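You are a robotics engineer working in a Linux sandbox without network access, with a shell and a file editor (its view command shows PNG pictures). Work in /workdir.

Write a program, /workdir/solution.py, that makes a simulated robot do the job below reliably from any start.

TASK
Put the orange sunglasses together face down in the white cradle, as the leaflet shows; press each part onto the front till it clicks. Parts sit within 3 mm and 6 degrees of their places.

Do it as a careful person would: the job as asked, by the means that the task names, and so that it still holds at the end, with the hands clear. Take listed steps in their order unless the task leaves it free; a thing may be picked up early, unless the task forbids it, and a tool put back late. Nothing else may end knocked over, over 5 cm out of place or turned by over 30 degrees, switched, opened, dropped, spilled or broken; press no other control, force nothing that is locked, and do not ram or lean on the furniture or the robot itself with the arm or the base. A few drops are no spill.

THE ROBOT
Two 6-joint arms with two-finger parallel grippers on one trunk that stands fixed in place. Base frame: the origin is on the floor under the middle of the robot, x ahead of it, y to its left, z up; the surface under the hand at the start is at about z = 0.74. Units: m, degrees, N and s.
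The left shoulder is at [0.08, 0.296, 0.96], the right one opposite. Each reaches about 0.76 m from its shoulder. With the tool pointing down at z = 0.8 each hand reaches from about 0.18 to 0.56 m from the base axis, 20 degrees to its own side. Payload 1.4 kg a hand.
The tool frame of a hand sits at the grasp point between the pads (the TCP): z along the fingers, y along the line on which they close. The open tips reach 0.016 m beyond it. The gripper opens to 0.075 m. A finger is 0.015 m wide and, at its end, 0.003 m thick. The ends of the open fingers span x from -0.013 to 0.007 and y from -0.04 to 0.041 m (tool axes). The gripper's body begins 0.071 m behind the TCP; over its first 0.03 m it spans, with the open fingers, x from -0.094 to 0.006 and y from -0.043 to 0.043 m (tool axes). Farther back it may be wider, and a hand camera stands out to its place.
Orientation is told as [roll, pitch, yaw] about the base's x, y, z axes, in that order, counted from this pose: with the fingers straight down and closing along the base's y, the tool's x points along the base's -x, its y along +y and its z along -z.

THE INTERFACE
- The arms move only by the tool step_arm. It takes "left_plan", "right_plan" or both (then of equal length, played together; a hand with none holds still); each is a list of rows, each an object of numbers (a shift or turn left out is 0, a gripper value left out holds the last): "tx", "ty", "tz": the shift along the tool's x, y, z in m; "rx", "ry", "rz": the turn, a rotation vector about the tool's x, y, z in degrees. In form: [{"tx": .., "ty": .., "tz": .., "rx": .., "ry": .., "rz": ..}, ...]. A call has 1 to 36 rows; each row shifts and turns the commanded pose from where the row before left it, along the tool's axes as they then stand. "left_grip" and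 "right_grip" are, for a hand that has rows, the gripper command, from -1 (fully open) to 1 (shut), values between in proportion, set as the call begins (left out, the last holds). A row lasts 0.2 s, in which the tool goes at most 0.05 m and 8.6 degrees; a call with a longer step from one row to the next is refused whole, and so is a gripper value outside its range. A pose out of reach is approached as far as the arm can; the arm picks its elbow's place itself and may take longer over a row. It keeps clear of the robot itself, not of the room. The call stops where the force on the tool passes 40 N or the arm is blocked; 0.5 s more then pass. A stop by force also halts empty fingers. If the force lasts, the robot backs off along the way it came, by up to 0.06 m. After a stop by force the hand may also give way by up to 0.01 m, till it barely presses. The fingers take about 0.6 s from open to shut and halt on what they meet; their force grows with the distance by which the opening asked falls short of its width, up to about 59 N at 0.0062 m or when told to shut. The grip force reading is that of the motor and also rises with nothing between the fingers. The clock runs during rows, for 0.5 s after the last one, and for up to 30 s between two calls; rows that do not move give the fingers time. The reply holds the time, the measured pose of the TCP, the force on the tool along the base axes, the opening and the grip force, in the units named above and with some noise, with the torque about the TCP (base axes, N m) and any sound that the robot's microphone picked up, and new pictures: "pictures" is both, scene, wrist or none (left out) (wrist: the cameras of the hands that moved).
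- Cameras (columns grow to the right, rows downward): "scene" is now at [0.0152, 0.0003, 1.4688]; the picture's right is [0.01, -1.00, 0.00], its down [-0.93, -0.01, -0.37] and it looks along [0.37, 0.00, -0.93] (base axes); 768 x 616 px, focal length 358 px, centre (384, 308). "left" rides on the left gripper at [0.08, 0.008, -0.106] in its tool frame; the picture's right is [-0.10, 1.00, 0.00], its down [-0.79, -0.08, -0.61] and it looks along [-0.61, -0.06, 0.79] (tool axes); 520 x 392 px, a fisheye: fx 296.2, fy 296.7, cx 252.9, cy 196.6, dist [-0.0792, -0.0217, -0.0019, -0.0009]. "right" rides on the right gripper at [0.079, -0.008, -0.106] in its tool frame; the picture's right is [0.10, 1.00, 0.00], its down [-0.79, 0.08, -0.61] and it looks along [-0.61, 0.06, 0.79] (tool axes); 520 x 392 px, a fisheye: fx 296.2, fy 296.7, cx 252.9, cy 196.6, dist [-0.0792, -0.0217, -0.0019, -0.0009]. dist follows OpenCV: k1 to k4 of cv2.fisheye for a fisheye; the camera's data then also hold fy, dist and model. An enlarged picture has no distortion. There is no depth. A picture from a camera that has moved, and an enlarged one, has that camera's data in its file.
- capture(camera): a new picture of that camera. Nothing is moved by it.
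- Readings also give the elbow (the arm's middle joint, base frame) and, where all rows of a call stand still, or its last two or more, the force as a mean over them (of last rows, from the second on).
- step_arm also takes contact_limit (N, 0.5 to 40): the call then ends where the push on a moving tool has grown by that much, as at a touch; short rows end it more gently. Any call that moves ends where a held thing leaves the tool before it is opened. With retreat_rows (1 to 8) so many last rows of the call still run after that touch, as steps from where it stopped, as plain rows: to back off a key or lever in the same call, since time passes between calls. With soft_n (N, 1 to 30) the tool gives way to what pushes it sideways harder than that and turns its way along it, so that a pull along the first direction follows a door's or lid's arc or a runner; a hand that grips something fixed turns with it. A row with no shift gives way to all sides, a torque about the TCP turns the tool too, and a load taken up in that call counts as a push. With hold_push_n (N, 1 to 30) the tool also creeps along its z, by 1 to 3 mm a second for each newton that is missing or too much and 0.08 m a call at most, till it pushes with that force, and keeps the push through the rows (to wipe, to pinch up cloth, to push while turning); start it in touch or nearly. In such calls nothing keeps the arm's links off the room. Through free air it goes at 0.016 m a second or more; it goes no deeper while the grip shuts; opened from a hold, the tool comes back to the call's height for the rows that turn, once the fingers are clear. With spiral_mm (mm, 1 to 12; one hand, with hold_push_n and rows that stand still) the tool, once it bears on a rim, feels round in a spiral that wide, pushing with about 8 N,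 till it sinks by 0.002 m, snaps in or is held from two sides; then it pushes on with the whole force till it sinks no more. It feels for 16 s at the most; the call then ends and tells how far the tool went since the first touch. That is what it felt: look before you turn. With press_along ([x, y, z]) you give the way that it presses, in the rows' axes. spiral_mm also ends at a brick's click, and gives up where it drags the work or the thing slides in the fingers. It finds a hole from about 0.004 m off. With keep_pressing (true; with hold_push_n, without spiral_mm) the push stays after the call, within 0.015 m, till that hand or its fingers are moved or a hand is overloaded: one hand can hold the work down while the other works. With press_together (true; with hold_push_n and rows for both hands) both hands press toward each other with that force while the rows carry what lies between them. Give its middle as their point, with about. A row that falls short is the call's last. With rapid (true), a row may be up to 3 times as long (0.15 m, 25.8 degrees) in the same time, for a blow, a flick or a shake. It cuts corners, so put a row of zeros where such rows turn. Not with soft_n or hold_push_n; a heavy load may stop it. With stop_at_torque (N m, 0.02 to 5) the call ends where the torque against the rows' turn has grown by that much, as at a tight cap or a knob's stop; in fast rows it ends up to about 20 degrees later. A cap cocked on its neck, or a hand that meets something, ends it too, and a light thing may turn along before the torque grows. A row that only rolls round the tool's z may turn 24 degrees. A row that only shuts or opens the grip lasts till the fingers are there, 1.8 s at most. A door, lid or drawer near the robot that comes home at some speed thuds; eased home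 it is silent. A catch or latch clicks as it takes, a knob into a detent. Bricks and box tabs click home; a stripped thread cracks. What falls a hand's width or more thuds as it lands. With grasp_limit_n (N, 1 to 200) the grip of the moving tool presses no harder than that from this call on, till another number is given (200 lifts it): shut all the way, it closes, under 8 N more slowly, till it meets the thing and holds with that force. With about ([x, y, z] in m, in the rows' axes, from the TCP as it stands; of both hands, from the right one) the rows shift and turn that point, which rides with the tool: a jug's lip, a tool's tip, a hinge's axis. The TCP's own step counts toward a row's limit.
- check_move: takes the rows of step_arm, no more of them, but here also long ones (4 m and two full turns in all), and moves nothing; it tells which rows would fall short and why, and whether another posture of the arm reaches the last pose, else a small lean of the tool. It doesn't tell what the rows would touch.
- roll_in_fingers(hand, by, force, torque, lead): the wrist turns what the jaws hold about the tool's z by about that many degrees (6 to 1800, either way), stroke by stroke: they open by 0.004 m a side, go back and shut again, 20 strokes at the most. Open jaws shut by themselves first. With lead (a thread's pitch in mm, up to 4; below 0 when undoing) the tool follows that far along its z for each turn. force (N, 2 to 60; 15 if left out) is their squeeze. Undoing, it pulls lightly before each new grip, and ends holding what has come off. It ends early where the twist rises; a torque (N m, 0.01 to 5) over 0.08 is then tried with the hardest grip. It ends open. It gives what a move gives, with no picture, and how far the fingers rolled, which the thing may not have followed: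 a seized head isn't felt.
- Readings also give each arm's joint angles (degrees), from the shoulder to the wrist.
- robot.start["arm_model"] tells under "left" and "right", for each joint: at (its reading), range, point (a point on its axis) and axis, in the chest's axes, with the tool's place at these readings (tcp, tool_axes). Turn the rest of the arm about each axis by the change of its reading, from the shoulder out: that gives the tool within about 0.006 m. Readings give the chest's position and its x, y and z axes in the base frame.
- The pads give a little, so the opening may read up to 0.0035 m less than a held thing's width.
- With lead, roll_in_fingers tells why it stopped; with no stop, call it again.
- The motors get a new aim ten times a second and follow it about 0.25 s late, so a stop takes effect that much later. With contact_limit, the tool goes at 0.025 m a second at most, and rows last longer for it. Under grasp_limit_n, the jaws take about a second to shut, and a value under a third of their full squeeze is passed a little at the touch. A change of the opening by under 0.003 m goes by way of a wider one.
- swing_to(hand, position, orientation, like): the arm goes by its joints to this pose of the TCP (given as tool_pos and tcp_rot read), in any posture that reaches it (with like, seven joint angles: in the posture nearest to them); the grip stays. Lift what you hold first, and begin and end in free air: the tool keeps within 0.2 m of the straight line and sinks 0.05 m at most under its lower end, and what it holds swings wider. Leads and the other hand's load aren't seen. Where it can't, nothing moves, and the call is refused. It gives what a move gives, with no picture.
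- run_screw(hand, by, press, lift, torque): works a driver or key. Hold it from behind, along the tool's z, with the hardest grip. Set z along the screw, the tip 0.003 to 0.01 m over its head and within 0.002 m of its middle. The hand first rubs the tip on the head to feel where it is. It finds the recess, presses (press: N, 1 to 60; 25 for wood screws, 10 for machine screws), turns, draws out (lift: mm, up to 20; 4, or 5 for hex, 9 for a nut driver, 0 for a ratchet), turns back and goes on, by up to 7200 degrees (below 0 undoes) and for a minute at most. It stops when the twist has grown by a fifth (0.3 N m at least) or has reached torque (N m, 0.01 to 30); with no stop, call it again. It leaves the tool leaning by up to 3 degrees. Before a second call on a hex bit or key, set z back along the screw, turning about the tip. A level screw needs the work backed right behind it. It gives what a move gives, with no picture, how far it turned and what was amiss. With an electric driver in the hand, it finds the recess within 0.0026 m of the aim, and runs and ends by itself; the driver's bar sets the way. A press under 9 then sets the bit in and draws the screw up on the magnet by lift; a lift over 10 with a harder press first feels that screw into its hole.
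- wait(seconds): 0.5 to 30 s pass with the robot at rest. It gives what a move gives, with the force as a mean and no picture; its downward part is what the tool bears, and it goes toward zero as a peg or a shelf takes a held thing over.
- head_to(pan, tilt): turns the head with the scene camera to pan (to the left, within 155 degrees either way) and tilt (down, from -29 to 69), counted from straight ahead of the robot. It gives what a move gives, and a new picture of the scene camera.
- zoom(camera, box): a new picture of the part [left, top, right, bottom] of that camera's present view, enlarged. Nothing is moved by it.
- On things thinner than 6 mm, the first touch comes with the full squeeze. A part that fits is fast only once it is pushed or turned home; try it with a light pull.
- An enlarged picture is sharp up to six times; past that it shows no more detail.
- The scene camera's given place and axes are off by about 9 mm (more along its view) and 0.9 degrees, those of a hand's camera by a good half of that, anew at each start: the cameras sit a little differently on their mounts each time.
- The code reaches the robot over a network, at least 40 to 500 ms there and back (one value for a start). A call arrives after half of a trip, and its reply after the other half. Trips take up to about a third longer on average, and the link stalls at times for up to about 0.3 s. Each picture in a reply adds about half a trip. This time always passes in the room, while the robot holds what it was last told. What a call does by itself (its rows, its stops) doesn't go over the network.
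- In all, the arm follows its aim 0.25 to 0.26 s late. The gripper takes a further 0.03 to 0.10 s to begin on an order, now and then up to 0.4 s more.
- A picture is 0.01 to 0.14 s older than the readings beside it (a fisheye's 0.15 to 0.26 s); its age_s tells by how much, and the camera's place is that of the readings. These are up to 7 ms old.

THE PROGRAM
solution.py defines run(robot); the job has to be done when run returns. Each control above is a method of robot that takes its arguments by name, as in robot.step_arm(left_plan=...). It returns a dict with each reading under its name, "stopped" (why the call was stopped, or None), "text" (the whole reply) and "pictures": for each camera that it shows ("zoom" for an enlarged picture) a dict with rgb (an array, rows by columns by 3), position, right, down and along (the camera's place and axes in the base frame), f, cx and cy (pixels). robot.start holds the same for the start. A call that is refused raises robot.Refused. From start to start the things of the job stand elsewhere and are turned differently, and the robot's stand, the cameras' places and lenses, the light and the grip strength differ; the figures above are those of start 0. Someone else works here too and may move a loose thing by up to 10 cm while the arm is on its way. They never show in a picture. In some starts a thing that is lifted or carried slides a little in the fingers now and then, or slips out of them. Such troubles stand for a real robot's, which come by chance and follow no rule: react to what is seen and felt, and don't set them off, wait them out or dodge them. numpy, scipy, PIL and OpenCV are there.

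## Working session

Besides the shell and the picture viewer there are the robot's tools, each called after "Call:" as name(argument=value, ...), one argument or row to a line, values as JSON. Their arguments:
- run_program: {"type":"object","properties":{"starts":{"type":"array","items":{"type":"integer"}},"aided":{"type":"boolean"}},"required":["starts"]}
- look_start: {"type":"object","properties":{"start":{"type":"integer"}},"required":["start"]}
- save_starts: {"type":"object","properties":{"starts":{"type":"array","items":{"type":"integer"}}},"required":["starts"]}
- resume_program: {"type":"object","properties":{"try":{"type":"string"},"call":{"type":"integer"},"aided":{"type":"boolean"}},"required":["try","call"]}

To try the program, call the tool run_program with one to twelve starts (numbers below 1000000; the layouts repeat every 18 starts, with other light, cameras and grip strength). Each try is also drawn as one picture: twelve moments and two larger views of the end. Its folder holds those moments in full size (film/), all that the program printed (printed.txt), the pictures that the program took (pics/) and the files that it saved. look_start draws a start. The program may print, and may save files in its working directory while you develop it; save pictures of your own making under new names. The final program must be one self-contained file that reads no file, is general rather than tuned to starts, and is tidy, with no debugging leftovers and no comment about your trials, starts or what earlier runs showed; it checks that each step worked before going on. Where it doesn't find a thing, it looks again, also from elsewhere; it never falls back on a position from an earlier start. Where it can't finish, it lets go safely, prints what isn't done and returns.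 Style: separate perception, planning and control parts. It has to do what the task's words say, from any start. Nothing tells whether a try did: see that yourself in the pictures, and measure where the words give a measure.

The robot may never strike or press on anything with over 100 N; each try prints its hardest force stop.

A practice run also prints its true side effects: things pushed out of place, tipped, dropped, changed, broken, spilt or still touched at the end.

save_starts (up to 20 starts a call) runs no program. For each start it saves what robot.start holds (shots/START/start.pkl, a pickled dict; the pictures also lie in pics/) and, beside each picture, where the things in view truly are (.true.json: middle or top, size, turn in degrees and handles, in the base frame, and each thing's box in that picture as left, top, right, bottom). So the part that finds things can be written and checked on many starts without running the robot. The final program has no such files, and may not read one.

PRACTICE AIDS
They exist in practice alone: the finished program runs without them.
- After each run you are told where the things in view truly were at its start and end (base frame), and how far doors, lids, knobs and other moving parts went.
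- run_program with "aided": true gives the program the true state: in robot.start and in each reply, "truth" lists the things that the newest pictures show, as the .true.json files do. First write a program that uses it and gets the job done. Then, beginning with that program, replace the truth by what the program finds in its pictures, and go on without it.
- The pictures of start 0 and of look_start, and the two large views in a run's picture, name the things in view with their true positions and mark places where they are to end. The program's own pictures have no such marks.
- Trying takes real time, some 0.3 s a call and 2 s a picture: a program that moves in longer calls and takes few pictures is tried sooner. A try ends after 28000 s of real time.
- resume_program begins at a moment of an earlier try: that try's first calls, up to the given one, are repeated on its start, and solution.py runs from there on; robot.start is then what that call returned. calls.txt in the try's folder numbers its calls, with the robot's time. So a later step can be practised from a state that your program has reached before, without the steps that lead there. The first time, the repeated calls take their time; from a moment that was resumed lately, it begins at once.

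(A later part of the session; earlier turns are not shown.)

```bash
cd /workdir && python3 dev/brief.py 030 && rm -rf dev/src_030 && cp -r src dev/src_030
```

```text
##### 030_start31
 [33 f15] front left 15 0 10 : ssssL(-0.1,0.5,-0.2)  2x(-1.4,0.7,7.5) 1x(-1.,0.6,2.1) G-0.1 5x(-0.5,0.5,4.6) D0.6 1x(-0.3,1.2,-0.8) front ['0.2', '0.1'] 
 [75 f47] right lens left 25 -90 18 : sssL(0.3,0.,2.1)  5x(0.2,0.2,4.5) D3.5 F4 P8! 
 [114 f81] left lens left 10 -90 7 : sssL(-0.6,-0.1,1.4)  3x(0.1,0.,6.) D2.2 F3 P11! 
 [147 f109] nose pad right 15 0 11 : ssS-0.7 sssL(0.1,-0.,1.2)  2x(0.6,0.5,12.3) 1x(0.5,0.7,4.7) G1.1 1x(0.1,0.2,7.5) D0.6! 
 [181 f139] brow bar right 30 -90 49 (324.0,0.0,740.0 yaw 60.0: sssL(0.5,0.2,1.7) 
 [199 f143] brow bar right 20 90 17 : sssL(-0.6,0.1,0.7)  2x(0.6,0.2,10.7) 1x(0.8,-0.,4.3) G1.5 3x(-0.2,0.,7.6) D0.6! check [-0.2  1.   0.3] True 
 [234 f184] left temple right 35 0 24 : sssL(-0.3,1.9,0.3) L(-0.3,1.9,1.8) 1x(1.2,0.3,14.1)  1x(2.9,-0.4,10.8) G-1.8  5x(-0.,0.9,13.8) D2.5 1x(0.,0.4,3.6) P3 P9! 
 [274 f235] right temple right 15 0 10 : ssssL(-0.3,1.4,0.)  1x(-0.4,1.3,15.)  1x(-0.7,1.8,7.8) G1.2  4x(0.2,0.3,11.7) D0.4 1x(-0.6,0.1,3.4) P4! check [0.1 0.1 0.1] True 
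##### 030_start32
 [36 f20] front left 0 0 0 : sssL(-0.,0.8,0.5)  2x(-0.8,-0.2,6.7) 1x(-0.9,-0.4,2.) G-0.0 2x(-0.2,0.3,3.9) D0.2 1x(-0.7,-0.1,-0.5) front ['-0.5', '-0.5'] 
 [69 f45] right lens left 0 -90 0 : sssL(-1.1,0.1,0.1)  3x(0.3,-0.4,4.7) D1.1 F4 P9! 
 [102 f71] left lens left 0 90 0 : sssL(0.3,0.1,0.6)  4x(0.4,0.4,4.3) D1.6 F3! 
 [137 f101] nose pad left -5 0 22 (294.4,8.8,740.0 yaw 120.0: ssS1.9 ssL(0.1,3.3,-2.9) 
 [158 f108] nose pad left 0 0 0 : ssS2.3 ssL(-0.1,-0.7,0.8)  2x(-0.5,0.7,11.9) 1x(-0.5,-0.5,4.5) G1.3 1x(-0.3,-0.3,7.8) D0.8! 
 [190 f135] brow bar left 5 90 4 : sssL(0.1,-0.1,1.)  3x(0.1,-1.3,9.7) 1x(0.7,-1.1,7.2) G-1.4 4x(-0.3,0.2,8.7) D1.4 1x(-0.6,-0.3,1.) F4! check [ 0.7 -0.5 -0.1] True 
 [236 f190] left temple left 25 0 18 : sssL(0.1,1.1,0.3)  1x(-0.6,2.8,16.1)  1x(-0.5,2.1,9.8) G-0.8  3x(0.1,0.7,11.9) D-0.5 1x(1.,0.6,2.1) P3! 
 [270 f229] right temple right 30 0 21 : ssssL(0.6,-1.4,0.8)  2x(-0.1,-0.3,14.8)  1x(0.2,-0.5,12.2) G-3.2  2x(0.2,-0.2,10.9) D0.9 1x(0.1,0.6,3.6) P2 P11! check [ 1.3 -0.7  0. ] True 
##### 030_start34
 [36 f16] front left 0 0 0 : sssL(-0.,-1.5,1.)  2x(-0.3,0.8,6.4) 1x(-0.5,0.4,2.1) G-0.1 1x(0.2,-0.,3.6) D1.5 1x(0.,-0.,0.5) front ['0.3', '-0.1'] 
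 [66 f39] right lens left 0 -90 0 : ssssL(0.9,0.,0.1)  5x(0.7,-0.2,4.) D1.6 F7! 
 [102 f74] left lens left 0 -90 0 : sssL(0.7,-0.,1.2)  5x(0.1,-0.1,3.6) D2.4 F4! 
 [140 f109] nose pad left 0 180 18 (290.4,160.8,740.0 yaw 120.0: s** [147 f111] the nose pad is not where it was 
 [153 f112] nose pad left 0 180 18 (290.4,160.8,740.0 yaw 120.0: ssS-1.1 ssL(-0.2,-0.7,0.3) 
 [172 f117] nose pad left 0 0 0 : ssS-0.5 sssL(0.1,-0.1,0.2)  1x(-0.2,0.3,12.1) 1x(-0.4,-0.3,4.1) G1.7 2x(0.1,-0.4,9.1) D0.7! 
 [207 f145] brow bar left 0 -90 0 : sssL(0.,-0.,-0.2)  3x(-0.5,0.,8.8) 1x(-0.5,0.1,4.9) G0.9 6x(0.7,-0.6,8.5) D1.0 1x(-0.6,-0.5,0.6) check [-0.7 -0.7 -0.3] True 
 [250 f204] left temple left 10 0 7 : ssssL(0.1,0.5,1.)  1x(1.5,2.4,17.6)  1x(1.4,1.5,12.8) G-3.8  2x(-0.3,-0.1,12.) D-0.6 1x(0.2,-0.1,2.1) P4 P13! 
 [287 f241] right temple right 20 0 14 : sssL(-0.4,-1.2,-1.5)  1x(1.4,-0.6,14.3)  1x(1.6,-0.7,10.9) G-1.9  5x(-0.1,0.,11.5) D2.0 1x(-1.4,0.5,5.) P2 P7! check [0.3 0.5 0.2] True 
```

```bash
cd /workdir && grep -l "slipped" runs/*/log.txt; for f in $(grep -l "slipped" runs/*/log.txt); do echo "== $f"; grep -B4 -A1 "slipped" $f | cut -c1-200; done; ls runs | wc -l; ls runs | tr '\n' ' '
```

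```text
runs/023_start9/log.txt
runs/024_start22/log.txt
runs/025_start25/log.txt
runs/027_start45/log.txt
runs/029_start31/log.txt
runs/029_start32/log.txt
== runs/023_start9/log.txt
[35 f17 p19] locate 0.97 676 (414.2,309.7,762.5 yaw -86.2 tilt 0.4)
[35 f17 p19] seen [  0.   -0.6 -15.7  -0.1   0.1  -0.4]
[37 f18 p20] locate 0.97 646 (414.2,309.5,762.4 yaw -86.1 tilt 0.3)
[37 f18 p20] seen [0.2 0.2 0.1 0.  0.  0.2]
[39 f18 p20] TROUBLE the front slipped out of the fingers
[45 f19 p22] found ['(401.1,316.8,764.0 yaw -85.5 tilt 0.0)']
== runs/024_start22/log.txt
[97 f68 p49] locate 0.82 132 (263.8,269.4,763.8 yaw 92.0 tilt 0.2)
[97 f68 p49] seen [  0.1   0.1 -15.9   0.1   0.5  -0. ]
[99 f69 p50] locate 0.86 137 (263.9,268.8,763.8 yaw 91.9 tilt 0.3)
[99 f69 p50] seen [-0.6  0.2  0.3  0.1  0.1  0.1]
[101 f69 p50] TROUBLE the lens slipped out of the fingers
[109 f71 p53] found ['(267.3,178.9,764.0 yaw 91.7 tilt 0.0)', '(267.0,267.4,764.0 yaw 93.5 tilt 0.0)']
--
[115 f73 p55] locate 0.87 139 (267.0,268.4,763.8 yaw 93.6 tilt 0.2)
[115 f73 p55] seen [ -0.6   0.5 -15.1   0.2   0.4  -0.3]
[117 f74 p56] locate 0.88 141 (266.9,267.6,763.7 yaw 93.5 tilt 0.3)
[117 f74 p56] seen [-0.1 -0.   0.2  0.2  0.1  0.3]
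[119 f74 p56] TROUBLE the lens slipped out of the fingers
[127 f76 p59] found ['(268.8,183.4,764.0 yaw 91.4 tilt 0.0)', '(272.3,271.8,764.0 yaw 94.0 tilt 0.0)']
== runs/025_start25/log.txt
[461 f370 p208] seen [-10.2   0.1 -13.9  -0.5   1.    0.1]
[463 f371 p209] locate 0.83 175 (417.0,-21.8,738.6 yaw -57.2 tilt 0.8)
[463 f371 p209] seen [-0.1 -0.9 -0.   0.3 -0.2 -0.2]
[466 f372 p210] load 0.96 0.5 0.0081 [ 0.8  0.1  0.1 -0.3 -0.1 -0.3] [ 0.1  0.1  0.5 -0.3  0.3 -0.3]
[467 f372 p210] TROUBLE the brow bar slipped out of the fingers
[473 f373 p212] found ['(435.7,-29.5,740.0 yaw 123.7 tilt 0.0)']
== runs/027_start45/log.txt
[158 f100 p69] locate 0.82 131 (347.8,79.5,762.4 yaw -93.7 tilt 0.3)
[158 f100 p69] seen [ 0.1 -0.1 -1.9 -0.2 -0.2 -0.1]
[160 f101 p70] locate 0.78 124 (347.7,79.4,762.3 yaw -93.6 tilt 0.3)
[160 f101 p70] seen [-0.6 -0.2 -2.1 -0.   0.4  0.1]
[162 f101 p70] TROUBLE the lens slipped out of the fingers
[168 f102 p72] found ['(348.3,81.0,764.0 yaw 87.0 tilt 0.0)']
--
[176 f106 p76] locate 0.72 115 (349.3,82.3,762.4 yaw -93.1 tilt 1.4)
[176 f106 p76] seen [ 0.5  1.5 -2.  -0.1 -0.3  0.6]
[178 f107 p77] locate 0.65 104 (349.3,82.2,762.1 yaw -93.4 tilt 1.3)
[178 f107 p77] seen [ 0.4 -0.7 -1.6  0.5  0.4 -0.2]
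[180 f107 p77] TROUBLE the lens slipped out of the fingers
Stopped, as the lens slipped out of the fingers. Not fitted: left lens, nose pad, brow bar, left temple, right temple.
END frame front [0.36, 0.05, 0.769] -90.0 0
== runs/029_start31/log.txt
[124 f86 p55] seen [ -3.1  -0.3 -13.9   0.1   0.1   0.1]
[126 f87 p56] locate 0.82 132 (301.4,124.1,761.3 yaw 53.0 tilt 0.3)
[126 f87 p56] seen [ 0.   1.3 -0.8  0.1  0.  -0.2]
[129 f90 p57] load 0.95 1.2 0.0396 [ 0.1  1.   0.5  4.1 -0.9 -0.2] [ 1.4 -0.1 -0.4  4.2 -1.  -0. ]
[130 f90 p57] TROUBLE the lens slipped out of the fingers
[137 f91 p59] found ['(355.2,108.6,740.0 yaw -101.3 tilt 0.0)']
== runs/029_start32/log.txt
[37 f17 p19] seen [ -1.6  -0.4 -15.9  -0.2  -0.2  -0.4]
[39 f18 p20] locate 0.99 656 (439.6,414.5,763.5 yaw -101.6 tilt 0.7)
[39 f18 p20] seen [ 1.1 -0.3 -0.6 -0.2  0.4 -0.3]
[42 f19 p21] load 1.0 0.5 0.0218 [ 0.5  0.1  0.  -0.3  0.  -0. ] [ 0.   1.4 -0.2  0.1 -0.  -0.1]
[43 f19 p21] TROUBLE the front slipped out of the fingers
[50 f21 p24] found []
67
002_start1 003_start0 004_start0 005_start0 006_start0 007_start0 008_start0 009_start0 009_start1 009_start10 009_start11 009_start2 009_start3 009_start4 009_start5 009_start6 009_start7 009_start8 009_start9 010_start0 011_start0 012_start0 013_start0 014_start0 014_start4 015_start0 016_start0 017_start0 017_start2 017_start4 017_start5 018_start0 019_start2 020_start0 020_start1 020_start3 021_start0 021_start1 022_start1 023_start1 023_start9 024_start20 024_start21 024_start22 024_start23 025_start24 025_start25 025_start26 025_start38 025_start40 025_start41 026_start27 026_start28 026_start58 027_start45 027_start58 028_start58 028_start7 029_start29 029_start30 029_start31 029_start32 029_start33 029_start34 030_start31 030_start32 030_start34 
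```

Call:
run_program(
  starts=[35,36,37,39,43,52],
)

```text
start 35: the program ran to its end; ended at 717 s after 318 calls; force stops 0; side effects: none; picture: runs/031_start35/film.png
truly, at the start (base frame, m): frame front middle [0.406, 0.312, 0.771], turned -98.0 degrees; sun lens middle [0.246, 0.35, 0.766], turned -64.0 degrees; sun lens middle [0.285, 0.268, 0.766], turned -64.0 degrees; nose pad middle [0.276, -0.032, 0.746], turned 0.0 degrees; brow bar middle [0.208, -0.241, 0.746], turned -147.0 degrees; temple arm middle [0.41, -0.127, 0.82], turned -117.0 degrees; temple arm middle [0.383, -0.18, 0.82], turned -117.0 degrees; lens holder middle [0.266, 0.309, 0.752], turned -64.0 degrees; frame rest middle [0.403, 0.313, 0.752], turned -98.0 degrees; temple holder middle [0.404, -0.158, 0.75], turned -117.0 degrees; leaflet middle [0.651, 0.031, 0.873], turned -102.0 degrees
truly, at the end (base frame, m): frame front middle [0.359, 0.1, 0.769], turned -90.0 degrees; sun lens middle [0.356, 0.066, 0.767], turned -90.0 degrees; sun lens middle [0.357, 0.135, 0.767], turned -90.0 degrees; nose pad middle [0.362, 0.1, 0.773], turned -90.0 degrees; brow bar middle [0.382, 0.1, 0.773], turned 90.0 degrees; temple arm middle [0.363, 0.168, 0.836], turned -90.0 degrees; temple arm middle [0.362, 0.033, 0.836], turned -91.0 degrees; lens holder middle [0.266, 0.309, 0.752], turned -64.0 degrees; frame rest middle [0.403, 0.313, 0.752], turned -99.0 degrees; head block middle [0.317, 0.85, 0.766], turned -90.0 degrees; temple holder middle [0.404, -0.158, 0.75], turned -117.0 degrees

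start 36: the program ran to its end; ended at 892 s after 372 calls; force stops 0; side effects: none; picture: runs/031_start36/film.png
truly, at the start (base frame, m): frame front middle [0.533, 0.283, 0.771], turned -83.0 degrees; sun lens middle [0.328, 0.321, 0.766], turned -62.0 degrees; sun lens middle [0.371, 0.242, 0.766], turned -62.0 degrees; nose pad middle [0.365, -0.057, 0.746], turned 61.0 degrees; brow bar middle [0.561, 0.12, 0.746], turned 107.0 degrees; temple arm middle [0.478, -0.18, 0.82], turned -94.0 degrees; temple arm middle [0.474, -0.24, 0.82], turned -94.0 degrees; lens holder middle [0.349, 0.281, 0.752], turned -62.0 degrees; frame rest middle [0.53, 0.283, 0.752], turned -83.0 degrees; temple holder middle [0.485, -0.21, 0.75], turned -94.0 degrees
truly, at the end (base frame, m): frame front middle [0.46, 0.051, 0.769], turned -90.0 degrees; sun lens middle [0.457, 0.016, 0.767], turned -88.0 degrees; sun lens middle [0.457, 0.085, 0.767], turned -87.0 degrees; nose pad middle [0.462, 0.051, 0.773], turned -90.0 degrees; brow bar middle [0.483, 0.051, 0.773], turned 90.0 degrees; temple arm middle [0.463, 0.118, 0.836], turned -90.0 degrees; temple arm middle [0.464, -0.017, 0.836], turned -90.0 degrees; lens holder middle [0.349, 0.281, 0.752], turned -62.0 degrees; temple holder middle [0.485, -0.21, 0.75], turned -94.0 degrees; frame rest middle [0.53, 0.283, 0.752], turned -83.0 degrees; temple bar middle [0.485, 0.78, 0.748], turned -90.0 degrees

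start 37: the program ran to its end; ended at 849 s after 405 calls; force stops 0; side effects: none; picture: runs/031_start37/film.png
truly, at the start (base frame, m): frame front middle [0.438, 0.137, 0.771], turned -70.0 degrees; sun lens middle [0.233, 0.176, 0.766], turned -97.0 degrees; sun lens middle [0.222, 0.087, 0.766], turned -97.0 degrees; nose pad middle [0.359, -0.325, 0.746], turned 134.0 degrees; brow bar middle [0.248, -0.066, 0.746], turned -55.0 degrees; temple arm middle [0.453, -0.165, 0.82], turned -82.0 degrees; temple arm middle [0.461, -0.224, 0.82], turned -82.0 degrees; lens holder middle [0.227, 0.132, 0.752], turned -97.0 degrees; frame rest middle [0.435, 0.136, 0.752], turned -70.0 degrees; leaflet middle [0.671, -0.031, 0.873], turned -85.0 degrees; temple holder middle [0.466, -0.193, 0.75], turned -82.0 degrees
truly, at the end (base frame, m): frame front middle [0.359, -0.047, 0.771], turned -88.0 degrees; sun lens middle [0.357, -0.082, 0.768], turned 92.0 degrees; sun lens middle [0.355, -0.013, 0.77], turned 92.0 degrees; nose pad middle [0.362, -0.047, 0.775], turned -88.0 degrees; brow bar middle [0.382, -0.046, 0.775], turned 92.0 degrees; temple arm middle [0.453, -0.165, 0.82], turned -82.0 degrees; temple arm middle [0.461, -0.224, 0.82], turned -82.0 degrees; temple bar middle [0.385, 0.68, 0.748], turned -90.0 degrees; temple bar middle [0.439, 0.68, 0.748], turned -90.0 degrees; temple bar middle [0.493, 0.68, 0.748], turned -90.0 degrees; lens holder middle [0.227, 0.131, 0.752], turned -97.0 degrees; temple holder middle [0.466, -0.193, 0.75], turned -82.0 degrees

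start 39: the program ran to its end; ended at 714 s after 348 calls; force stops 0; side effects: none; picture: runs/031_start39/film.png
truly, at the start (base frame, m): frame front middle [0.532, 0.377, 0.771], turned -62.0 degrees; sun lens middle [0.375, 0.278, 0.766], turned -107.0 degrees; sun lens middle [0.349, 0.192, 0.766], turned -107.0 degrees; nose pad middle [0.554, 0.219, 0.746], turned 28.0 degrees; brow bar middle [0.349, -0.093, 0.746], turned 49.0 degrees; temple arm middle [0.437, -0.075, 0.82], turned -59.0 degrees; temple arm middle [0.469, -0.127, 0.82], turned -59.0 degrees; lens holder middle [0.362, 0.235, 0.752], turned -107.0 degrees; frame rest middle [0.529, 0.376, 0.752], turned -62.0 degrees; temple holder middle [0.461, -0.096, 0.75], turned -59.0 degrees
truly, at the end (base frame, m): frame front middle [0.461, 0.101, 0.769], turned -90.0 degrees; sun lens middle [0.458, 0.066, 0.767], turned 91.0 degrees; sun lens middle [0.457, 0.135, 0.767], turned 91.0 degrees; nose pad middle [0.463, 0.101, 0.773], turned -90.0 degrees; brow bar middle [0.484, 0.101, 0.773], turned 91.0 degrees; temple arm middle [0.463, 0.168, 0.836], turned -90.0 degrees; temple arm middle [0.464, 0.033, 0.836], turned -89.0 degrees; lens holder middle [0.362, 0.235, 0.752], turned -107.0 degrees; frame rest middle [0.529, 0.376, 0.752], turned -62.0 degrees

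start 43: the program ran to its end; ended at 680 s after 342 calls; force stops 0; side effects: none; picture: runs/031_start43/film.png
truly, at the start (base frame, m): frame front middle [0.612, 0.302, 0.771], turned -73.0 degrees; sun lens middle [0.502, 0.377, 0.766], turned -101.0 degrees; sun lens middle [0.484, 0.289, 0.766], turned -101.0 degrees; nose pad middle [0.608, -0.051, 0.746], turned -75.0 degrees; brow bar middle [0.419, -0.011, 0.746], turned 122.0 degrees; temple arm middle [0.455, -0.183, 0.82], turned -79.0 degrees; temple arm middle [0.467, -0.242, 0.82], turned -79.0 degrees; temple holder middle [0.47, -0.211, 0.75], turned -79.0 degrees; lens holder middle [0.493, 0.333, 0.752], turned -101.0 degrees; head block middle [0.467, 0.8, 0.766], turned -90.0 degrees
truly, at the end (base frame, m): frame front middle [0.51, 0.051, 0.769], turned -90.0 degrees; sun lens middle [0.507, 0.016, 0.767], turned 89.0 degrees; sun lens middle [0.507, 0.085, 0.767], turned 91.0 degrees; nose pad middle [0.512, 0.051, 0.773], turned -90.0 degrees; brow bar middle [0.533, 0.051, 0.773], turned 90.0 degrees; temple arm middle [0.513, 0.118, 0.836], turned -90.0 degrees; temple arm middle [0.513, -0.017, 0.836], turned -90.0 degrees; lens holder middle [0.493, 0.333, 0.752], turned -101.0 degrees; head block middle [0.467, 0.8, 0.766], turned -90.0 degrees; temple holder middle [0.47, -0.211, 0.75], turned -79.0 degrees

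start 52: the program ran to its end; ended at 496 s after 194 calls; force stops 2, the hardest at 43 N; side effects: none; picture: runs/031_start52/film.png
truly, at the start (base frame, m): frame front middle [0.507, 0.356, 0.771], turned -59.0 degrees; sun lens middle [0.325, 0.368, 0.766], turned -111.0 degrees; sun lens middle [0.292, 0.284, 0.766], turned -111.0 degrees; nose pad middle [0.473, 0.143, 0.746], turned 61.0 degrees; brow bar middle [0.302, 0.058, 0.746], turned -105.0 degrees; temple arm middle [0.34, -0.064, 0.82], turned -53.0 degrees; temple arm middle [0.376, -0.112, 0.82], turned -53.0 degrees; lens holder middle [0.308, 0.326, 0.752], turned -111.0 degrees; frame rest middle [0.505, 0.354, 0.752], turned -59.0 degrees; temple holder middle [0.365, -0.083, 0.75], turned -53.0 degrees
truly, at the end (base frame, m): frame front middle [0.41, 0.101, 0.769], turned -90.0 degrees; sun lens middle [0.407, 0.067, 0.767], turned 91.0 degrees; sun lens middle [0.407, 0.136, 0.767], turned 91.0 degrees; nose pad middle [0.473, 0.143, 0.746], turned 61.0 degrees; brow bar middle [0.302, 0.058, 0.746], turned -105.0 degrees; temple arm middle [0.34, -0.064, 0.82], turned -53.0 degrees; temple arm middle [0.376, -0.112, 0.82], turned -53.0 degrees; lens holder middle [0.308, 0.326, 0.752], turned -111.0 degrees; frame rest middle [0.505, 0.354, 0.752], turned -59.0 degrees
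```

```bash
cd /workdir && python3 dev/brief.py 031
```

```text
##### 031_start35
 [34 f15] front left 0 0 0 : sssL(-0.1,-0.9,0.3)  2x(-0.2,-0.6,6.2) 1x(-0.1,-0.5,2.1) G-0.1 3x(0.3,0.1,4.5) D0.1 1x(0.2,0.4,-0.8) front ['0.1', '0.1'] 
 [69 f42] right lens left 0 -90 0 : sssL(0.,0.,-0.1)  5x(-0.6,-0.3,4.1) D1.2 F3 P11! 
 [104 f76] left lens left 0 -90 0 : sssL(0.6,-0.1,1.1)  3x(0.1,0.,3.4) D1.7 F4! 
 [135 f102] nose pad right 15 0 12 : ** [137 f103] the nose pad is not where it was 
 [143 f104] nose pad right 15 0 12 : ssS-0.9 sssL(0.1,-0.,1.5)  1x(1.1,-0.6,11.8) 1x(0.1,0.1,4.5) G1.3 2x(-0.,0.4,7.6) D0.9! 
 [178 f138] brow bar right -10 -90 26 (284.0,-88.0,740.0 yaw 30.0: sssL(-0.4,0.2,0.8) 
 [194 f142] brow bar left 0 -90 0 : sssL(0.9,-0.1,1.4)  2x(-0.9,-0.5,9.1) 1x(-1.,-0.1,4.5) G1.3 3x(0.3,-0.,7.4) D1.2 1x(-0.1,-0.3,1.1) F2! check [-1.  -0.8 -0.3] True 
 [241 f194] left temple left 30 0 21 : sssL(-0.1,0.3,0.1)  2x(1.,0.6,15.1)  1x(0.9,1.,8.3) G0.7  4x(0.3,0.4,11.6) D0.7 1x(0.5,-0.2,3.3) P4! 
 [279 f241] right temple right 10 0 7 : sssL(-0.1,-0.6,0.2)  1x(1.2,0.9,15.3)  1x(1.1,0.9,10.5) G-1.5  5x(-0.5,-0.,11.6) D0.4 1x(-1.2,-0.4,3.4) P5! check [ 0.5 -0.7 -0.4] True 
##### 031_start36
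 [33 f15] front left 10 0 7 : sssL(-0.,0.1,1.8)  2x(-0.8,-0.5,6.7) 1x(-0.3,0.,2.) G-0.0 5x(-0.5,0.4,4.7) D1.6 1x(-1.,0.4,1.3)  3x(0.2,-0.2,4.9) D2.3 1x(-0.2,-0.1,1.4) front ['-0.2', '-0.4'] 
 [82 f55] right lens left 10 -90 9 : sssL(-0.6,-0.1,-0.2)  8x(-1.,-1.2,5.) D1.0 F3 P10! 
 [124 f103] left lens left 0 -90 0 : sssL(1.2,-0.1,0.9)  7x(1.,-0.,3.7) D2.6 F4 P8! 
 [165 f145] nose pad right 0 180 25 (342.4,16.8,740.0 yaw 120.0: ssS-1.9 ssL(-0.1,-1.1,0.5) 
 [186 f150] nose pad left 10 0 7 : ssS-1.2 ssL(-0.1,-1.2,-0.4)  2x(-0.7,-0.,11.5) 1x(-0.7,0.2,4.4) G1.4 3x(0.2,-0.5,7.8) D1.1! 
 [223 f185] brow bar left 25 -90 22 : sssL(-0.3,0.,-0.1)  3x(0.6,0.9,10.2) 1x(0.,-0.5,5.) G0.8 6x(0.,-0.3,7.6) D2.0 1x(0.2,-0.5,1.4) F6! check [ 0.5  0.4 -0.4] True 
 [273 f248] left temple right 50 0 36 : sssL(-0.3,-0.6,0.6)  2x(-0.3,-0.7,14.7)  1x(-1.3,2.2,10.9) G-1.9  2x(0.3,0.3,11.7) D-1.8 1x(1.,0.6,0.2) P5! 
 [307 f287] right temple right 20 0 14 : sssL(0.1,-0.,-0.3)  1x(-0.4,2.5,13.7)  1x(-0.5,2.6,13.4) G-4.4  7x(-0.3,0.4,12.1) D3.8 1x(0.8,-0.9,7.4)  7x(0.,-0.9,12.9) D0.9 1x(-0.6,0.4,3.8) P3 P10! check [0.2 0.4 0.3] True 
##### 031_start37
 [32 f15] front left 0 0 0 : ssssL(-0.,1.6,1.9)  2x(0.1,0.6,4.7) 1x(0.2,0.9,2.) G-0.0 2x(-0.1,-0.2,4.6) D2.0 1x(-0.6,0.8,1.1)  4x(0.4,-0.1,3.9) D1.8 1x(0.,-0.1,1.) front ['0.1', '-0.6'] 
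 [79 f52] right lens left 0 -90 17 : sssL(-0.9,0.1,0.2)  7x(-0.2,0.1,4.4) D2.0 F2 P8! 
 [121 f96] left lens left 0 180 58 (300.0,120.0,740.0 yaw 0.0: sssL(-0.1,-0.3,0.5) 
 [137 f100] left lens left 0 -90 0 : sssL(0.4,-0.,0.5)  4x(-0.8,0.1,5.5) D1.8 F3 P7! 
 [172 f130] nose pad right 0 180 18 (294.4,119.2,740.0 yaw 60.0: ssS-1.1 ssL(-0.,-1.1,1.6) 
 [195 f135] nose pad right 0 0 0 : ssS1.2 ssL(-0.1,1.2,-2.9)  2x(1.7,-0.5,11.9) 1x(0.6,-0.8,2.5) G3.3 4x(0.5,0.,8.) D0.9! 
 [233 f176] brow bar right 0 90 0 : sssL(0.9,-0.2,0.3)  3x(-0.2,-1.7,9.9) 1x(-0.,-1.6,3.9) G1.9 3x(0.2,-0.2,8.5) D1.1 1x(0.5,-0.2,0.6) F1 P11 P16 P23 P27 F1 P9 P15 P23 P26 F4 P13 P16 P20 P26 F3 P11 P17 P25 F1 P9 P13 P21 P26 ** [317 f237] the brow bar didn't click 
 [323 f238] brow bar right 0 90 0 : sss** [332 f245] the fingers missed the brow bar 
 [338 f250] brow bar left 10 -90 7 : ** [340 f255] the brow bar is not where it was 
 [346 f260] brow bar right 0 90 10 : ** [348 f265] the brow bar is not where it was 
 [354 f266] brow bar left 10 -90 17 : sssssL(-0.7,0.7,3.2) L(-2.8,1.5,4.7) note unseen  note unseen  note unseen L(-1.,0.5,3.7) note unseen  note unseen  note unseen  note unseen  note unseen  note unseen ** [396 f348] the brow bar doesn't go in 
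   Stopped, as the brow bar doesn't go in. Not fitted: brow bar, left temple, right temple.
##### 031_start39
 [33 f15] front left 5 0 4 : sssssL(-0.1,-2.2,1.3)  2x(-0.6,-0.2,7.4) 1x(-0.3,0.1,2.) G0.0 2x(-0.4,-0.3,3.4) D1.2 1x(-0.4,0.5,0.5) front ['-0.2', '0.2'] 
 [69 f42] right lens left 0 -90 0 : sssL(-0.5,-0.,0.5)  4x(-0.2,-0.1,4.2) D1.5 F4 P10! 
 [104 f72] left lens left 0 -90 0 : sssL(-0.5,-0.,0.3)  3x(0.3,0.6,4.6) D1.1 F5 P11! 
 [140 f101] nose pad left 5 180 21 (338.4,24.8,740.0 yaw 120.0: ssS-1.0 ssL(-0.,-1.5,1.8) 
 [162 f106] nose pad left 0 0 0 : ssS-0.7 ssL(-0.2,0.5,-0.4) L(-0.,0.9,-2.6) 2x(-0.4,0.1,10.5) 1x(0.1,-0.9,2.2) G3.6 1x(0.5,0.1,7.3) D0.9! 
 [196 f133] brow bar left 0 -90 0 : sssL(0.,-0.,1.8)  4x(1.,0.3,12.) 1x(0.3,-0.,7.3) G-1.5 5x(-0.1,0.,8.8) D1.2 1x(0.4,-0.7,0.8) F2! check [-0.9 -0.4 -0.2] True 
 [246 f196] left temple right 55 0 48 : ssssL(-0.4,-1.3,-1.1)  2x(-0.8,2.2,17.5)  1x(-1.,3.6,9.5) G-0.5  7x(-0.9,-0.6,12.1) D3.5 1x(-1.1,-0.7,7.1)  4x(-0.6,0.4,11.8) D0.9 1x(1.1,1.4,3.) P2 P3! 
 [307 f280] right temple right 25 0 20 : ssssL(0.1,-0.7,0.1)  2x(-0.4,-0.7,12.)  1x(-1.7,0.3,9.4) G-0.4  3x(-0.,0.,11.3) D0.7 1x(-1.,0.3,3.3) P3 P5! check [0.8 0.6 0.3] True 
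##### 031_start43
 [34 f20] front left 25 0 18 : sssL(-0.1,0.6,0.9)  2x(-0.2,-0.9,8.5) 1x(0.2,-0.3,2.1) G-0.1 5x(0.5,0.2,4.7) D1.1 1x(-0.2,0.6,0.2) front ['-0.5', '-1.1'] 
 [73 f51] right lens left 25 -90 26 : sssL(1.,-0.1,1.4)  5x(-0.5,0.3,4.2) D2.5 F6 P7! 
 [111 f87] left lens left 0 90 4 : sssL(-0.1,0.2,0.5)  6x(-0.8,-0.4,4.5) D2.6 F2! 
 [151 f129] nose pad right 35 0 26 : ssS-1.2 sssL(-0.2,1.4,-1.3)  2x(-1.,-1.4,10.) 1x(-1.6,0.4,3.2) G2.6 1x(0.1,-0.3,6.3) D2.4 1x(0.1,-0.5,2.) F4 P6! 
 [194 f167] brow bar left 40 -90 32 : ssssL(0.6,-0.2,-0.4)  2x(-0.3,-1.6,11.) 1x(0.3,-1.6,3.6) G2.2 4x(0.3,0.,8.4) D0.7! check [ 0.1 -1.3 -0.1] True 
 [233 f215] left temple right 55 0 38 : ssssL(0.,-0.8,0.5)  2x(0.4,0.4,13.9)  1x(-1.8,3.1,9.4) G-0.4  8x(0.7,-0.7,10.6) D4.6 1x(0.4,0.,7.6)  5x(-0.1,-0.1,10.9) D0.4 1x(0.3,1.2,4.4) P2 P6! 
 [296 f305] right temple right 30 0 21 : sssL(0.,-0.3,0.8)  1x(2.,-0.9,12.2)  1x(2.4,-1.,10.3) G-1.3  8x(-0.8,0.9,11.3) D0.2 1x(-1.4,0.5,2.6) P3 P11! check [-0.1 -0.7 -0.1] True 
##### 031_start52
 [34 f16] front left 0 0 0 : sssL(-0.,-0.2,0.9)  2x(0.3,-0.3,6.5) 1x(0.5,-0.7,2.1) G-0.1 4x(0.3,-0.1,5.2) D1.3 1x(0.1,0.1,0.3) front ['0.1', '-0.1'] 
 [70 f45] right lens left 0 -90 0 : sssL(-0.3,-0.,0.3)  3x(-0.,0.2,4.6) D1.2 F3! 
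 [100 f71] left lens left 0 -90 0 : sssL(0.1,0.1,0.5)  4x(-0.3,-0.4,5.8) D1.5 F4 P10! 
 [137 f103] nose pad left 0 180 18 (286.4,148.8,740.0 yaw 120.0: ** [139 f104] the nose pad is not where it was 
 [145 f105] nose pad left 0 180 18 (286.4,148.8,740.0 yaw 120.0: ss** [154 f107] the left hand was stopped: stopped in row 9 (left hand): the 
 [161 f109] nose pad left 0 180 28 (290.4,148.8,740.0 yaw 120.0: ** [163 f110] the nose pad is not where it was 
 [171 f113] nose pad left 0 180 38 (290.4,148.8,740.0 yaw 120.0: ss** [180 f115] the left hand was stopped: stopped in row 9 (left hand): the 
 [186 f116] nose pad right 30 180 46 (284.8,146.4,740.0 yaw 150.0: ** [189 f117] the nose pad is not where it was 
   Stopped, as the nose pad is not where it was. Not fitted: nose pad, brow bar, left temple, right temple.
```

```bash
cd /workdir && awk '/== brow bar/{f=1} f' runs/031_start37/log.txt | head -70 | cut -c1-220; sed -n '/^24[0-9] /,/^27[0-9] /p' runs/031_start37/trace.txt | cut -c1-220
```

```text
[233 f176 p94] == brow bar right lean 0 heading 90 cost 0 False
[236 f177 p95] locate 1.0 210 (230.4,-69.1,738.9 yaw 125.4 tilt 0.0)
[236 f177 p95] seen [  1.9  -5.1 -46.7  -0.   -0.   -1. ]
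[239 f178 p96] locate 1.0 210 (229.6,-69.0,739.1 yaw 125.5 tilt 0.1)
[239 f178 p96] seen [ -0.    0.5 -14.2  -0.3  -0.2   0.2]
[241 f179 p97] locate 1.0 210 (229.1,-68.4,739.0 yaw 125.5 tilt 0.1)
[241 f179 p97] seen [-1.1 -0.1 -0.2  0.2  0.2  0.2]
[244 f180 p98] load 1.0 0.4 0.0084 [-0.3 -0.2  0.2 -0.2  0.5 -0.3] [ 0.9 -0.2  0.3 -0.2  0.8 -0.3]
[247 f181 p99] load 1.0 0.1 0.0084 [0.  0.  0.1 0.  0.1 0.1] [ 0.9 -0.2  0.4 -0.1  0.8 -0.2]
[250 f189 p101] look [ 0.1  0.8 17.8 -0.4 -0.2  0.6] 0.99 [ 1.4  1.9  0.3 -0.7  0.  -0.1] 0.99 0.98 [0.2 0.5 0.2] 1.1 
[252 f193 p102] look [-1.2  2.4 10.8 -0.4 -0.2  0.1] 0.97 [ 0.3  0.5  0.3 -0.4  0.  -0. ] 0.99 0.93 [0.2 0.5 0.2] 0.8 
[254 f197 p103] look [-0.2 -1.7  9.9  0.   0.1  0. ] 0.98 [ 0.4  0.8  0.2 -0.3  0.  -0.1] 1.0 0.96 [0.2 0.5 0.3] 1.3 
[255 f197 p103] land 1.3 [-2.4, -2.9, 5.6]
[256 f197 p103] land 3.2 [-1.6, -1.4, 9.4]
[257 f201 p104] look [-0.  -1.6  3.9 -0.1 -0.1  0.1] 0.95 [ 0.1 -0.3 -0.7 -0.2  0.1 -0. ] 0.98 0.9 [0.1 0.5 0.3] 9.4 TOUCH
[257 f201 p104] gauged 1.9
[259 f205 p105] look [-0.9  0.9  7.8 -0.1  0.1 -0.1] 0.9 [ 0.5  0.4  0.3 -0.1  0.1 -0.1] 0.98 0.8 [0.1 0.4 0.5] 1.8 
[261 f209 p106] look [ 0.3 -1.2  9.2 -0.1 -0.2 -0.1] 0.9 [ 0.   0.1  0.3 -0.1  0.1 -0. ] 0.99 0.82 [0.2 0.4 0.5] 1.5 
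[263 f213 p107] look [ 0.2 -0.2  8.5  0.1  0.1  0. ] 0.9 [-0.3  0.1  0.3 -0.1  0.   0.1] 0.99 0.81 [0.2 0.5 0.4] 0.9 
[264 f213 p107] down 1.1 [0.8, 1.4, 5.5] clicks 0 elbow 81.6
[265 f217 p108] look [ 0.5 -0.2  0.6  0.1  0.1 -0.1] 0.87 [ 0.5 -0.  -0.1 -0.1  0.  -0. ] 0.97 0.73 [0.  0.3 0.6] 5.5 TOUCH
[272 f221 p109] finger -0.2 [-1.1, -0.4, 1.4] 0
[273 f221 p109] press 2.7 [-1.0, 1.7, 10.6] 0
[274 f221 p109] press 5.6 [-1.6, 1.1, 16.4] 0
[275 f221 p109] press 9.0 [-3.8, 1.5, 23.2] 0
[276 f221 p109] press 11.4 [-2.0, 1.5, 26.6] 0
[282 f225 p110] finger 0.1 [-0.4, 0.1, 1.3] 0
[283 f225 p110] press 3.1 [-2.7, -2.5, 9.4] 0
[284 f225 p110] press 6.3 [-0.3, 2.4, 15.3] 0
[285 f225 p110] press 9.2 [0.3, 1.7, 22.9] 0
[286 f225 p110] press 12.4 [-2.3, 1.5, 26.2] 0
[293 f229 p111] finger 0.9 [0.8, -0.9, 3.7] 0
[294 f229 p111] press 4.2 [2.4, 2.8, 12.9] 0
[295 f229 p111] press 7.2 [-1.6, -0.1, 16.2] 0
[296 f229 p111] press 10.7 [-2.1, -0.6, 19.8] 0
[297 f229 p111] press 13.9 [-2.6, 1.1, 26.3] 0
[303 f233 p112] finger 0.3 [0.2, 0.7, 3.2] 0
[304 f233 p112] press 3.4 [0.4, 2.0, 10.8] 0
[305 f233 p112] press 6.5 [-2.7, -0.4, 17.3] 0
[306 f233 p112] press 9.6 [-2.2, 1.5, 24.8] 0
[312 f237 p113] finger 2.2 [-0.5, 0.8, 1.2] 0
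[313 f237 p113] press 4.0 [-0.6, 1.2, 8.8] 0
[314 f237 p113] press 7.0 [-0.9, -0.5, 13.3] 0
[315 f237 p113] press 10.1 [-3.0, -0.9, 20.9] 0
[316 f237 p113] press 13.0 [-1.4, 2.1, 25.5] 0
[317 f237 p113] TROUBLE the brow bar didn't click
[323 f238 p115] found ['(379.3,-54.3,740.0 yaw 91.9 tilt 0.0)']
[323 f238 p115] == brow bar right lean 0 heading 90 cost 0 False
[325 f243 p116] locate 0.79 138 (371.5,-54.0,780.0 yaw -90.5 tilt 13.3)
[325 f243 p116] seen [ -5.7 -15.8  -1.4  -5.8  12.   -1.9]
[329 f244 p117] locate 0.68 143 (367.0,-54.8,778.2 yaw -88.5 tilt 12.4)
[329 f244 p117] seen [ -4.9  -2.3 -15.9   6.2   0.4   2. ]
[331 f245 p118] locate 0.58 121 (368.8,-55.6,778.4 yaw -89.9 tilt 10.8)
[331 f245 p118] seen [-0.5  1.4  0.7 -0.9 -1.5 -1.3]
[332 f245 p118] TROUBLE the fingers missed the brow bar
[338 f250 p120] found ['(347.1,31.7,740.0 yaw 0.7 tilt 0.0)']
[338 f250 p120] == brow bar left lean 10 heading -90 cost 7 False
[340 f255 p121] locate 0.43 71 (359.1,40.1,767.0 yaw 1.2 tilt 0.0)
[340 f255 p121] TROUBLE the brow bar is not where it was
[346 f260 p123] found ['(345.6,31.7,740.0 yaw 0.7 tilt 0.0)']
[346 f260 p123] == brow bar right lean 0 heading 90 cost 10 False
[348 f265 p124] locate 0.4 75 (331.1,40.6,767.3 yaw -179.4 tilt 0.0)
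[348 f265 p124] TROUBLE the brow bar is not where it was
[354 f266 p126] found ['(377.3,-41.9,740.0 yaw -88.2 tilt 0.0)']
[354 f266 p126] == brow bar left lean 10 heading -90 cost 17 False
[356 f271 p127] locate 0.77 162 (368.0,-47.1,773.3 yaw -89.0 tilt 6.6)
[356 f271 p127] seen [  7.4   7.1 -22.1   5.2  -3.6  -1.3]
[359 f272 p128] locate 0.8 168 (366.9,-48.1,772.6 yaw -88.2 tilt 4.5)
[359 f272 p128] seen [ -0.8   1.8 -16.3  -2.1   0.7   1.3]
[361 f273 p129] locate 0.76 160 (366.9,-47.9,771.9 yaw -88.3 tilt 4.8)
240 step_arm right {'right_plan': 16} t 535.1 [0.2538, -0.0749, 0.7599] [-0.7, -0.9, 1.3] 0.0225 0.1 None []
242 step_arm right {'right_plan': 8, 'grasp_limit_n': 40, 'right_grip': 1.0} t 538.3 [0.2532, -0.0756, 0.7595] [-1.0, -0.1, 1.0] 0.0084 41.7 None []
243 step_arm right {'right_plan': 6} t 540.1 [0.2549, -0.075, 0.7858] [0.8, 0.8, -2.0] 0.0084 42.0 None []
245 step_arm right {'right_plan': 36} t 548.2 [0.3436, -0.0463, 0.8476] [-4.1, -3.1, -0.1] 0.0084 42.2 None []
246 step_arm right {'right_plan': 9} t 550.6 [0.3752, -0.0278, 0.816] [-3.6, -3.9, 0.7] 0.0084 42.4 None []
249 step_arm right {'right_plan': 10} t 554.1 [0.3832, -0.023, 0.8048] [-1.7, -1.9, 1.1] 0.0084 41.6 None []
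251 step_arm right {'right_plan': 11} t 557.4 [0.3841, -0.0211, 0.798] [-0.1, -0.3, 0.8] 0.0084 41.4 None []
253 step_arm right {'right_plan': 12} t 561.0 [0.3803, -0.0224, 0.7974] [-0.3, 0.1, 1.3] 0.0084 42.3 None []
255 step_arm right {'right_plan': 6} t 563.4 [0.3804, -0.0229, 0.7911] [-2.4, -2.9, 5.6] 0.0084 42.1 None []
256 step_arm right {'right_plan': 4} t 564.8 [0.3796, -0.0223, 0.7905] [-1.6, -1.4, 9.4] 0.0084 41.8 None []
258 step_arm right {'right_plan': 13} t 568.7 [0.3825, -0.0279, 0.7933] [-0.7, 0.5, 1.8] 0.0084 41.9 None []
260 step_arm right {'right_plan': 13} t 572.5 [0.3803, -0.0288, 0.7947] [-0.6, -1.1, 1.5] 0.0084 41.8 None []
262 step_arm right {'right_plan': 13} t 576.4 [0.3813, -0.0285, 0.7942] [-1.6, -0.8, 0.9] 0.0084 42.4 None []
264 step_arm right {'right_plan': 6} t 578.8 [0.3812, -0.0292, 0.7861] [0.8, 1.4, 5.5] 0.0084 42.0 None []
266 step_arm right {'right_plan': 4, 'right_grip': 0.59} t 581.8 [0.3821, -0.0291, 0.787] [-0.5, 0.7, 1.0] 0.0153 0.1 None []
267 step_arm right {'right_plan': 6} t 583.7 [0.3823, -0.0288, 0.8089] [3.6, 3.6, -1.6] 0.0153 0.0 None []
268 step_arm right {'right_plan': 4, 'right_grip': 1.0} t 585.3 [0.382, -0.0289, 0.8089] [-0.4, 0.7, -1.7] 0.0 45.1 None []
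270 step_arm right {'right_plan': 12} t 588.9 [0.3819, -0.0462, 0.8126] [-0.3, 0.2, 1.3] 0.0 45.5 None []
```

View /workdir/runs/031_start37/film.png

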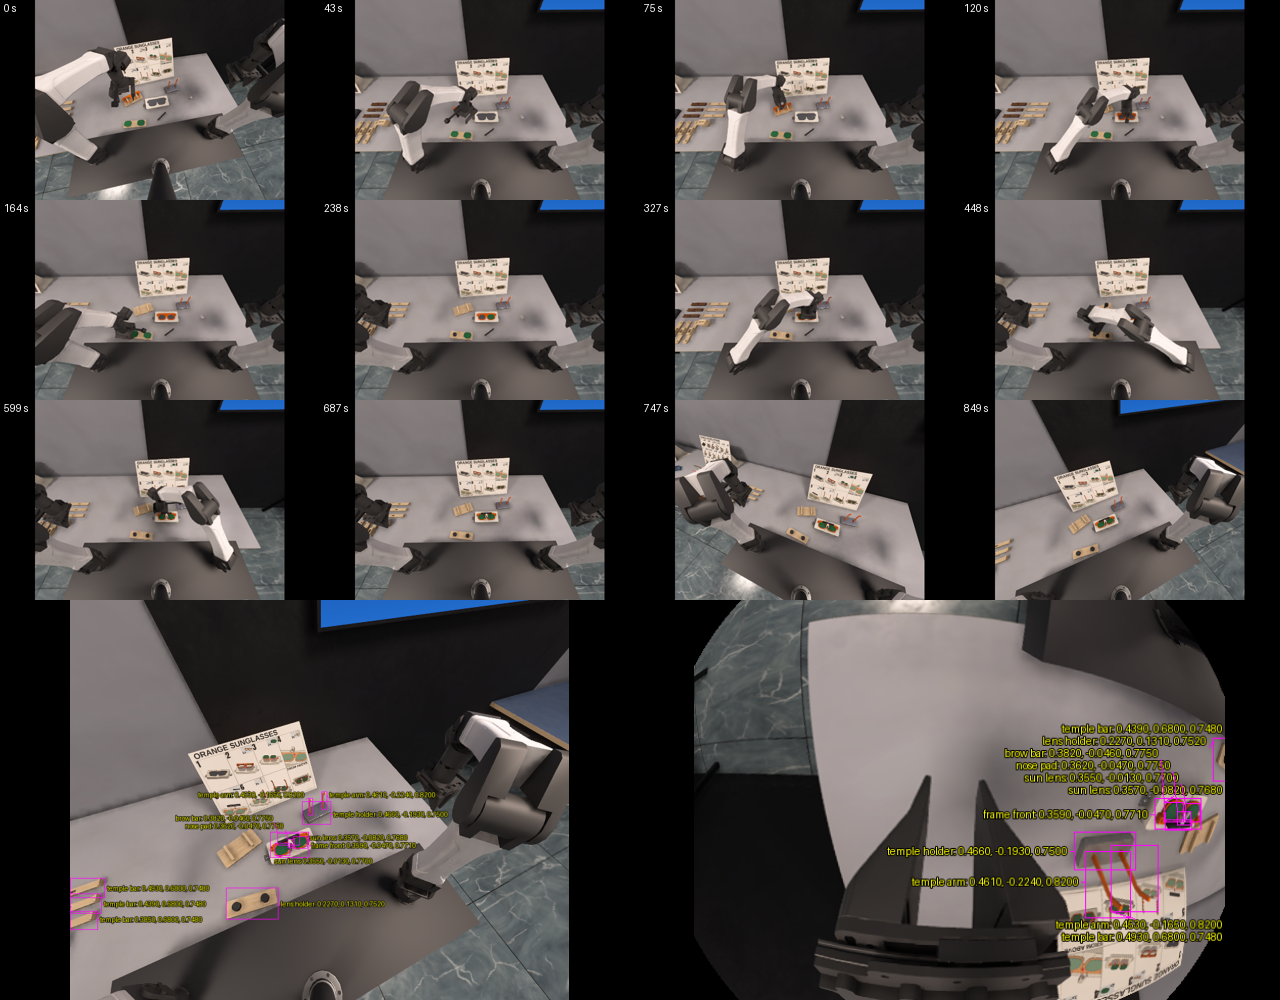

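```bash
cd /workdir && grep -n "heard" runs/031_start37/trace.txt | cut -c1-220; echo; grep -n "heard" runs/030_start34/trace.txt | cut -c1-220; grep -A4 "down 1.0" runs/030_start34/log.txt | cut -c1-200; echo; head -5 runs/031_start37/calls.txt; sed -n '262,270p' runs/031_start37/calls.txt | cut -c1-250; cat runs/*/trace.txt | grep -o "'heard[^']*'" | sort | uniq -c
```

```text
62:117 step_arm left {'left_plan': 4} t 228.1 [0.3493, -0.0976, 0.7877] [3.6, -5.2, 7.7] 0.0 2.9 None ['heard: snap']
96:168 step_arm left {'left_plan': 4} t 349.1 [0.3527, -0.0249, 0.786] [-3.1, 4.0, 7.2] 0.0 27.8 None ['heard: snap']
135:228 step_arm right {'right_plan': 6} t 500.7 [0.369, -0.0454, 0.787] [-1.1, -0.5, 6.9] 0.0126 31.1 None ['heard: snap']

51:98 step_arm left {'left_plan': 7} t 189.2 [0.4024, 0.0564, 0.7858] [0.9, -1.5, 6.9] 0.0 12.8 None ['heard: snap']
74:135 step_arm left {'left_plan': 7} t 267.3 [0.4047, 0.13, 0.7859] [-0.5, 0.3, 4.4] 0.0 12.7 None ['heard: snap']
117:202 step_arm left {'left_plan': 6} t 437.2 [0.4196, 0.0933, 0.785] [0.9, 0.3, 4.6] 0.0122 39.6 None ['heard: snap']
139:243 step_arm left {'left_plan': 4, 'left_grip': 0.59} t 515.3 [0.4288, 0.079, 0.7864] [-4.6, 3.4, 2.5] 0.0154 0.0 None ['heard: snap']
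159:281 step_arm left {'left_plan': 4} t 588.5 [0.4184, 0.1631, 0.8605] [1.0, -1.7, 12.8] 0.0042 53.0 None ['heard: snap']
181:321 step_arm right {'right_plan': 4} t 660.4 [0.4179, 0.0446, 0.8643] [0.7, 2.3, 6.9] 0.0038 52.9 None ['heard: snap']
[241 f194 p102] down 1.0 [-1.3, -0.9, 3.3] clicks 0 elbow 82.1
[242 f198 p103] look [-0.6 -0.5  0.6  0.2  0.2 -0.1] 0.84 [-0.1 -0.1 -0.3 -0.1  0.   0. ] 0.98 0.73 [-0.9 -0.3 -0. ] 3.3 TOUCH
[246 f202 p104] check [-0.7 -0.7 -0.3] True
[250 f204 p107] found ['(375.5,-103.5,760.0 yaw -53.7 tilt 0.0)', '(339.8,-54.7,760.0 yaw -53.9 tilt 0.0)']
[250 f204 p107] == left temple left lean 10 heading 0 cost 7 False

1 5.6 s step_arm
2 7.6 s step_arm
3 8.8 s head_to
4 10.2 s zoom
5 11.1 s zoom
262 576.4 s step_arm
263 576.4 s capture
264 578.8 s step_arm
265 578.9 s capture
266 581.8 s step_arm
267 583.7 s step_arm
268 585.3 s step_arm
269 585.4 s capture
270 588.9 s step_arm
      4 'heard: pop'
      1 'heard: pop, pop'
    176 'heard: snap'
```

```bash
cd /workdir && for d in runs/02[4-9]* runs/03*; do echo -n "$(basename $d):$(grep -c 'heard: snap' $d/trace.txt) "; done; echo; grep -h "heard: snap" runs/0[23]*/trace.txt | sed -E 's/^[0-9]+ step_arm (left|right) //; s/ t [0-9].*//; s/(left|right)_//g' | sort | uniq -c | sort -rn | head -20; ls runs/031_start37/ runs/031_start37/pics | head -30; cat runs/031_start37/printed.txt
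```

```text
024_start20:0 024_start21:6 024_start22:1 024_start23:1 025_start24:6 025_start25:6 025_start26:6 025_start38:6 025_start40:6 025_start41:2 026_start27:6 026_start28:6 026_start58:0 027_start45:2 027_start58:4 028_start58:4 028_start7:4 029_start29:6 029_start30:6 029_start31:5 029_start32:0 029_start33:6 029_start34:2 030_start31:6 030_start32:6 030_start34:6 031_start35:6 031_start36:6 031_start37:3 031_start39:6 031_start43:6 031_start52:2 
     75 {'plan': 4}
     48 {'plan': 6}
     21 {'plan': 7}
      1 {'plan': 8, 'grasp_limit_n': 40, 'grip': 1.0}
      1 {'plan': 4, 'grip': 0.6}
      1 {'plan': 4, 'grip': 0.59}
      1 {'plan': 4, 'grip': 0.47}
      1 {'plan': 26}
runs/031_start37/:
calls.txt
film
film.png
fit_000.jpg
fit_001.jpg
fit_002.jpg
fit_003.jpg
fit_004.jpg
fit_005.jpg
fit_006.jpg
fit_007.jpg
fit_008.jpg
fit_009.jpg
fit_010.jpg
fit_011.jpg
fit_012.jpg
fit_013.jpg
fit_014.jpg
fit_015.jpg
fit_016.jpg
fit_017.jpg
fit_018.jpg
fit_019.jpg
fit_020.jpg
fit_021.jpg
fit_022.jpg
fit_023.jpg
fit_024.jpg
fit_025.jpg
```

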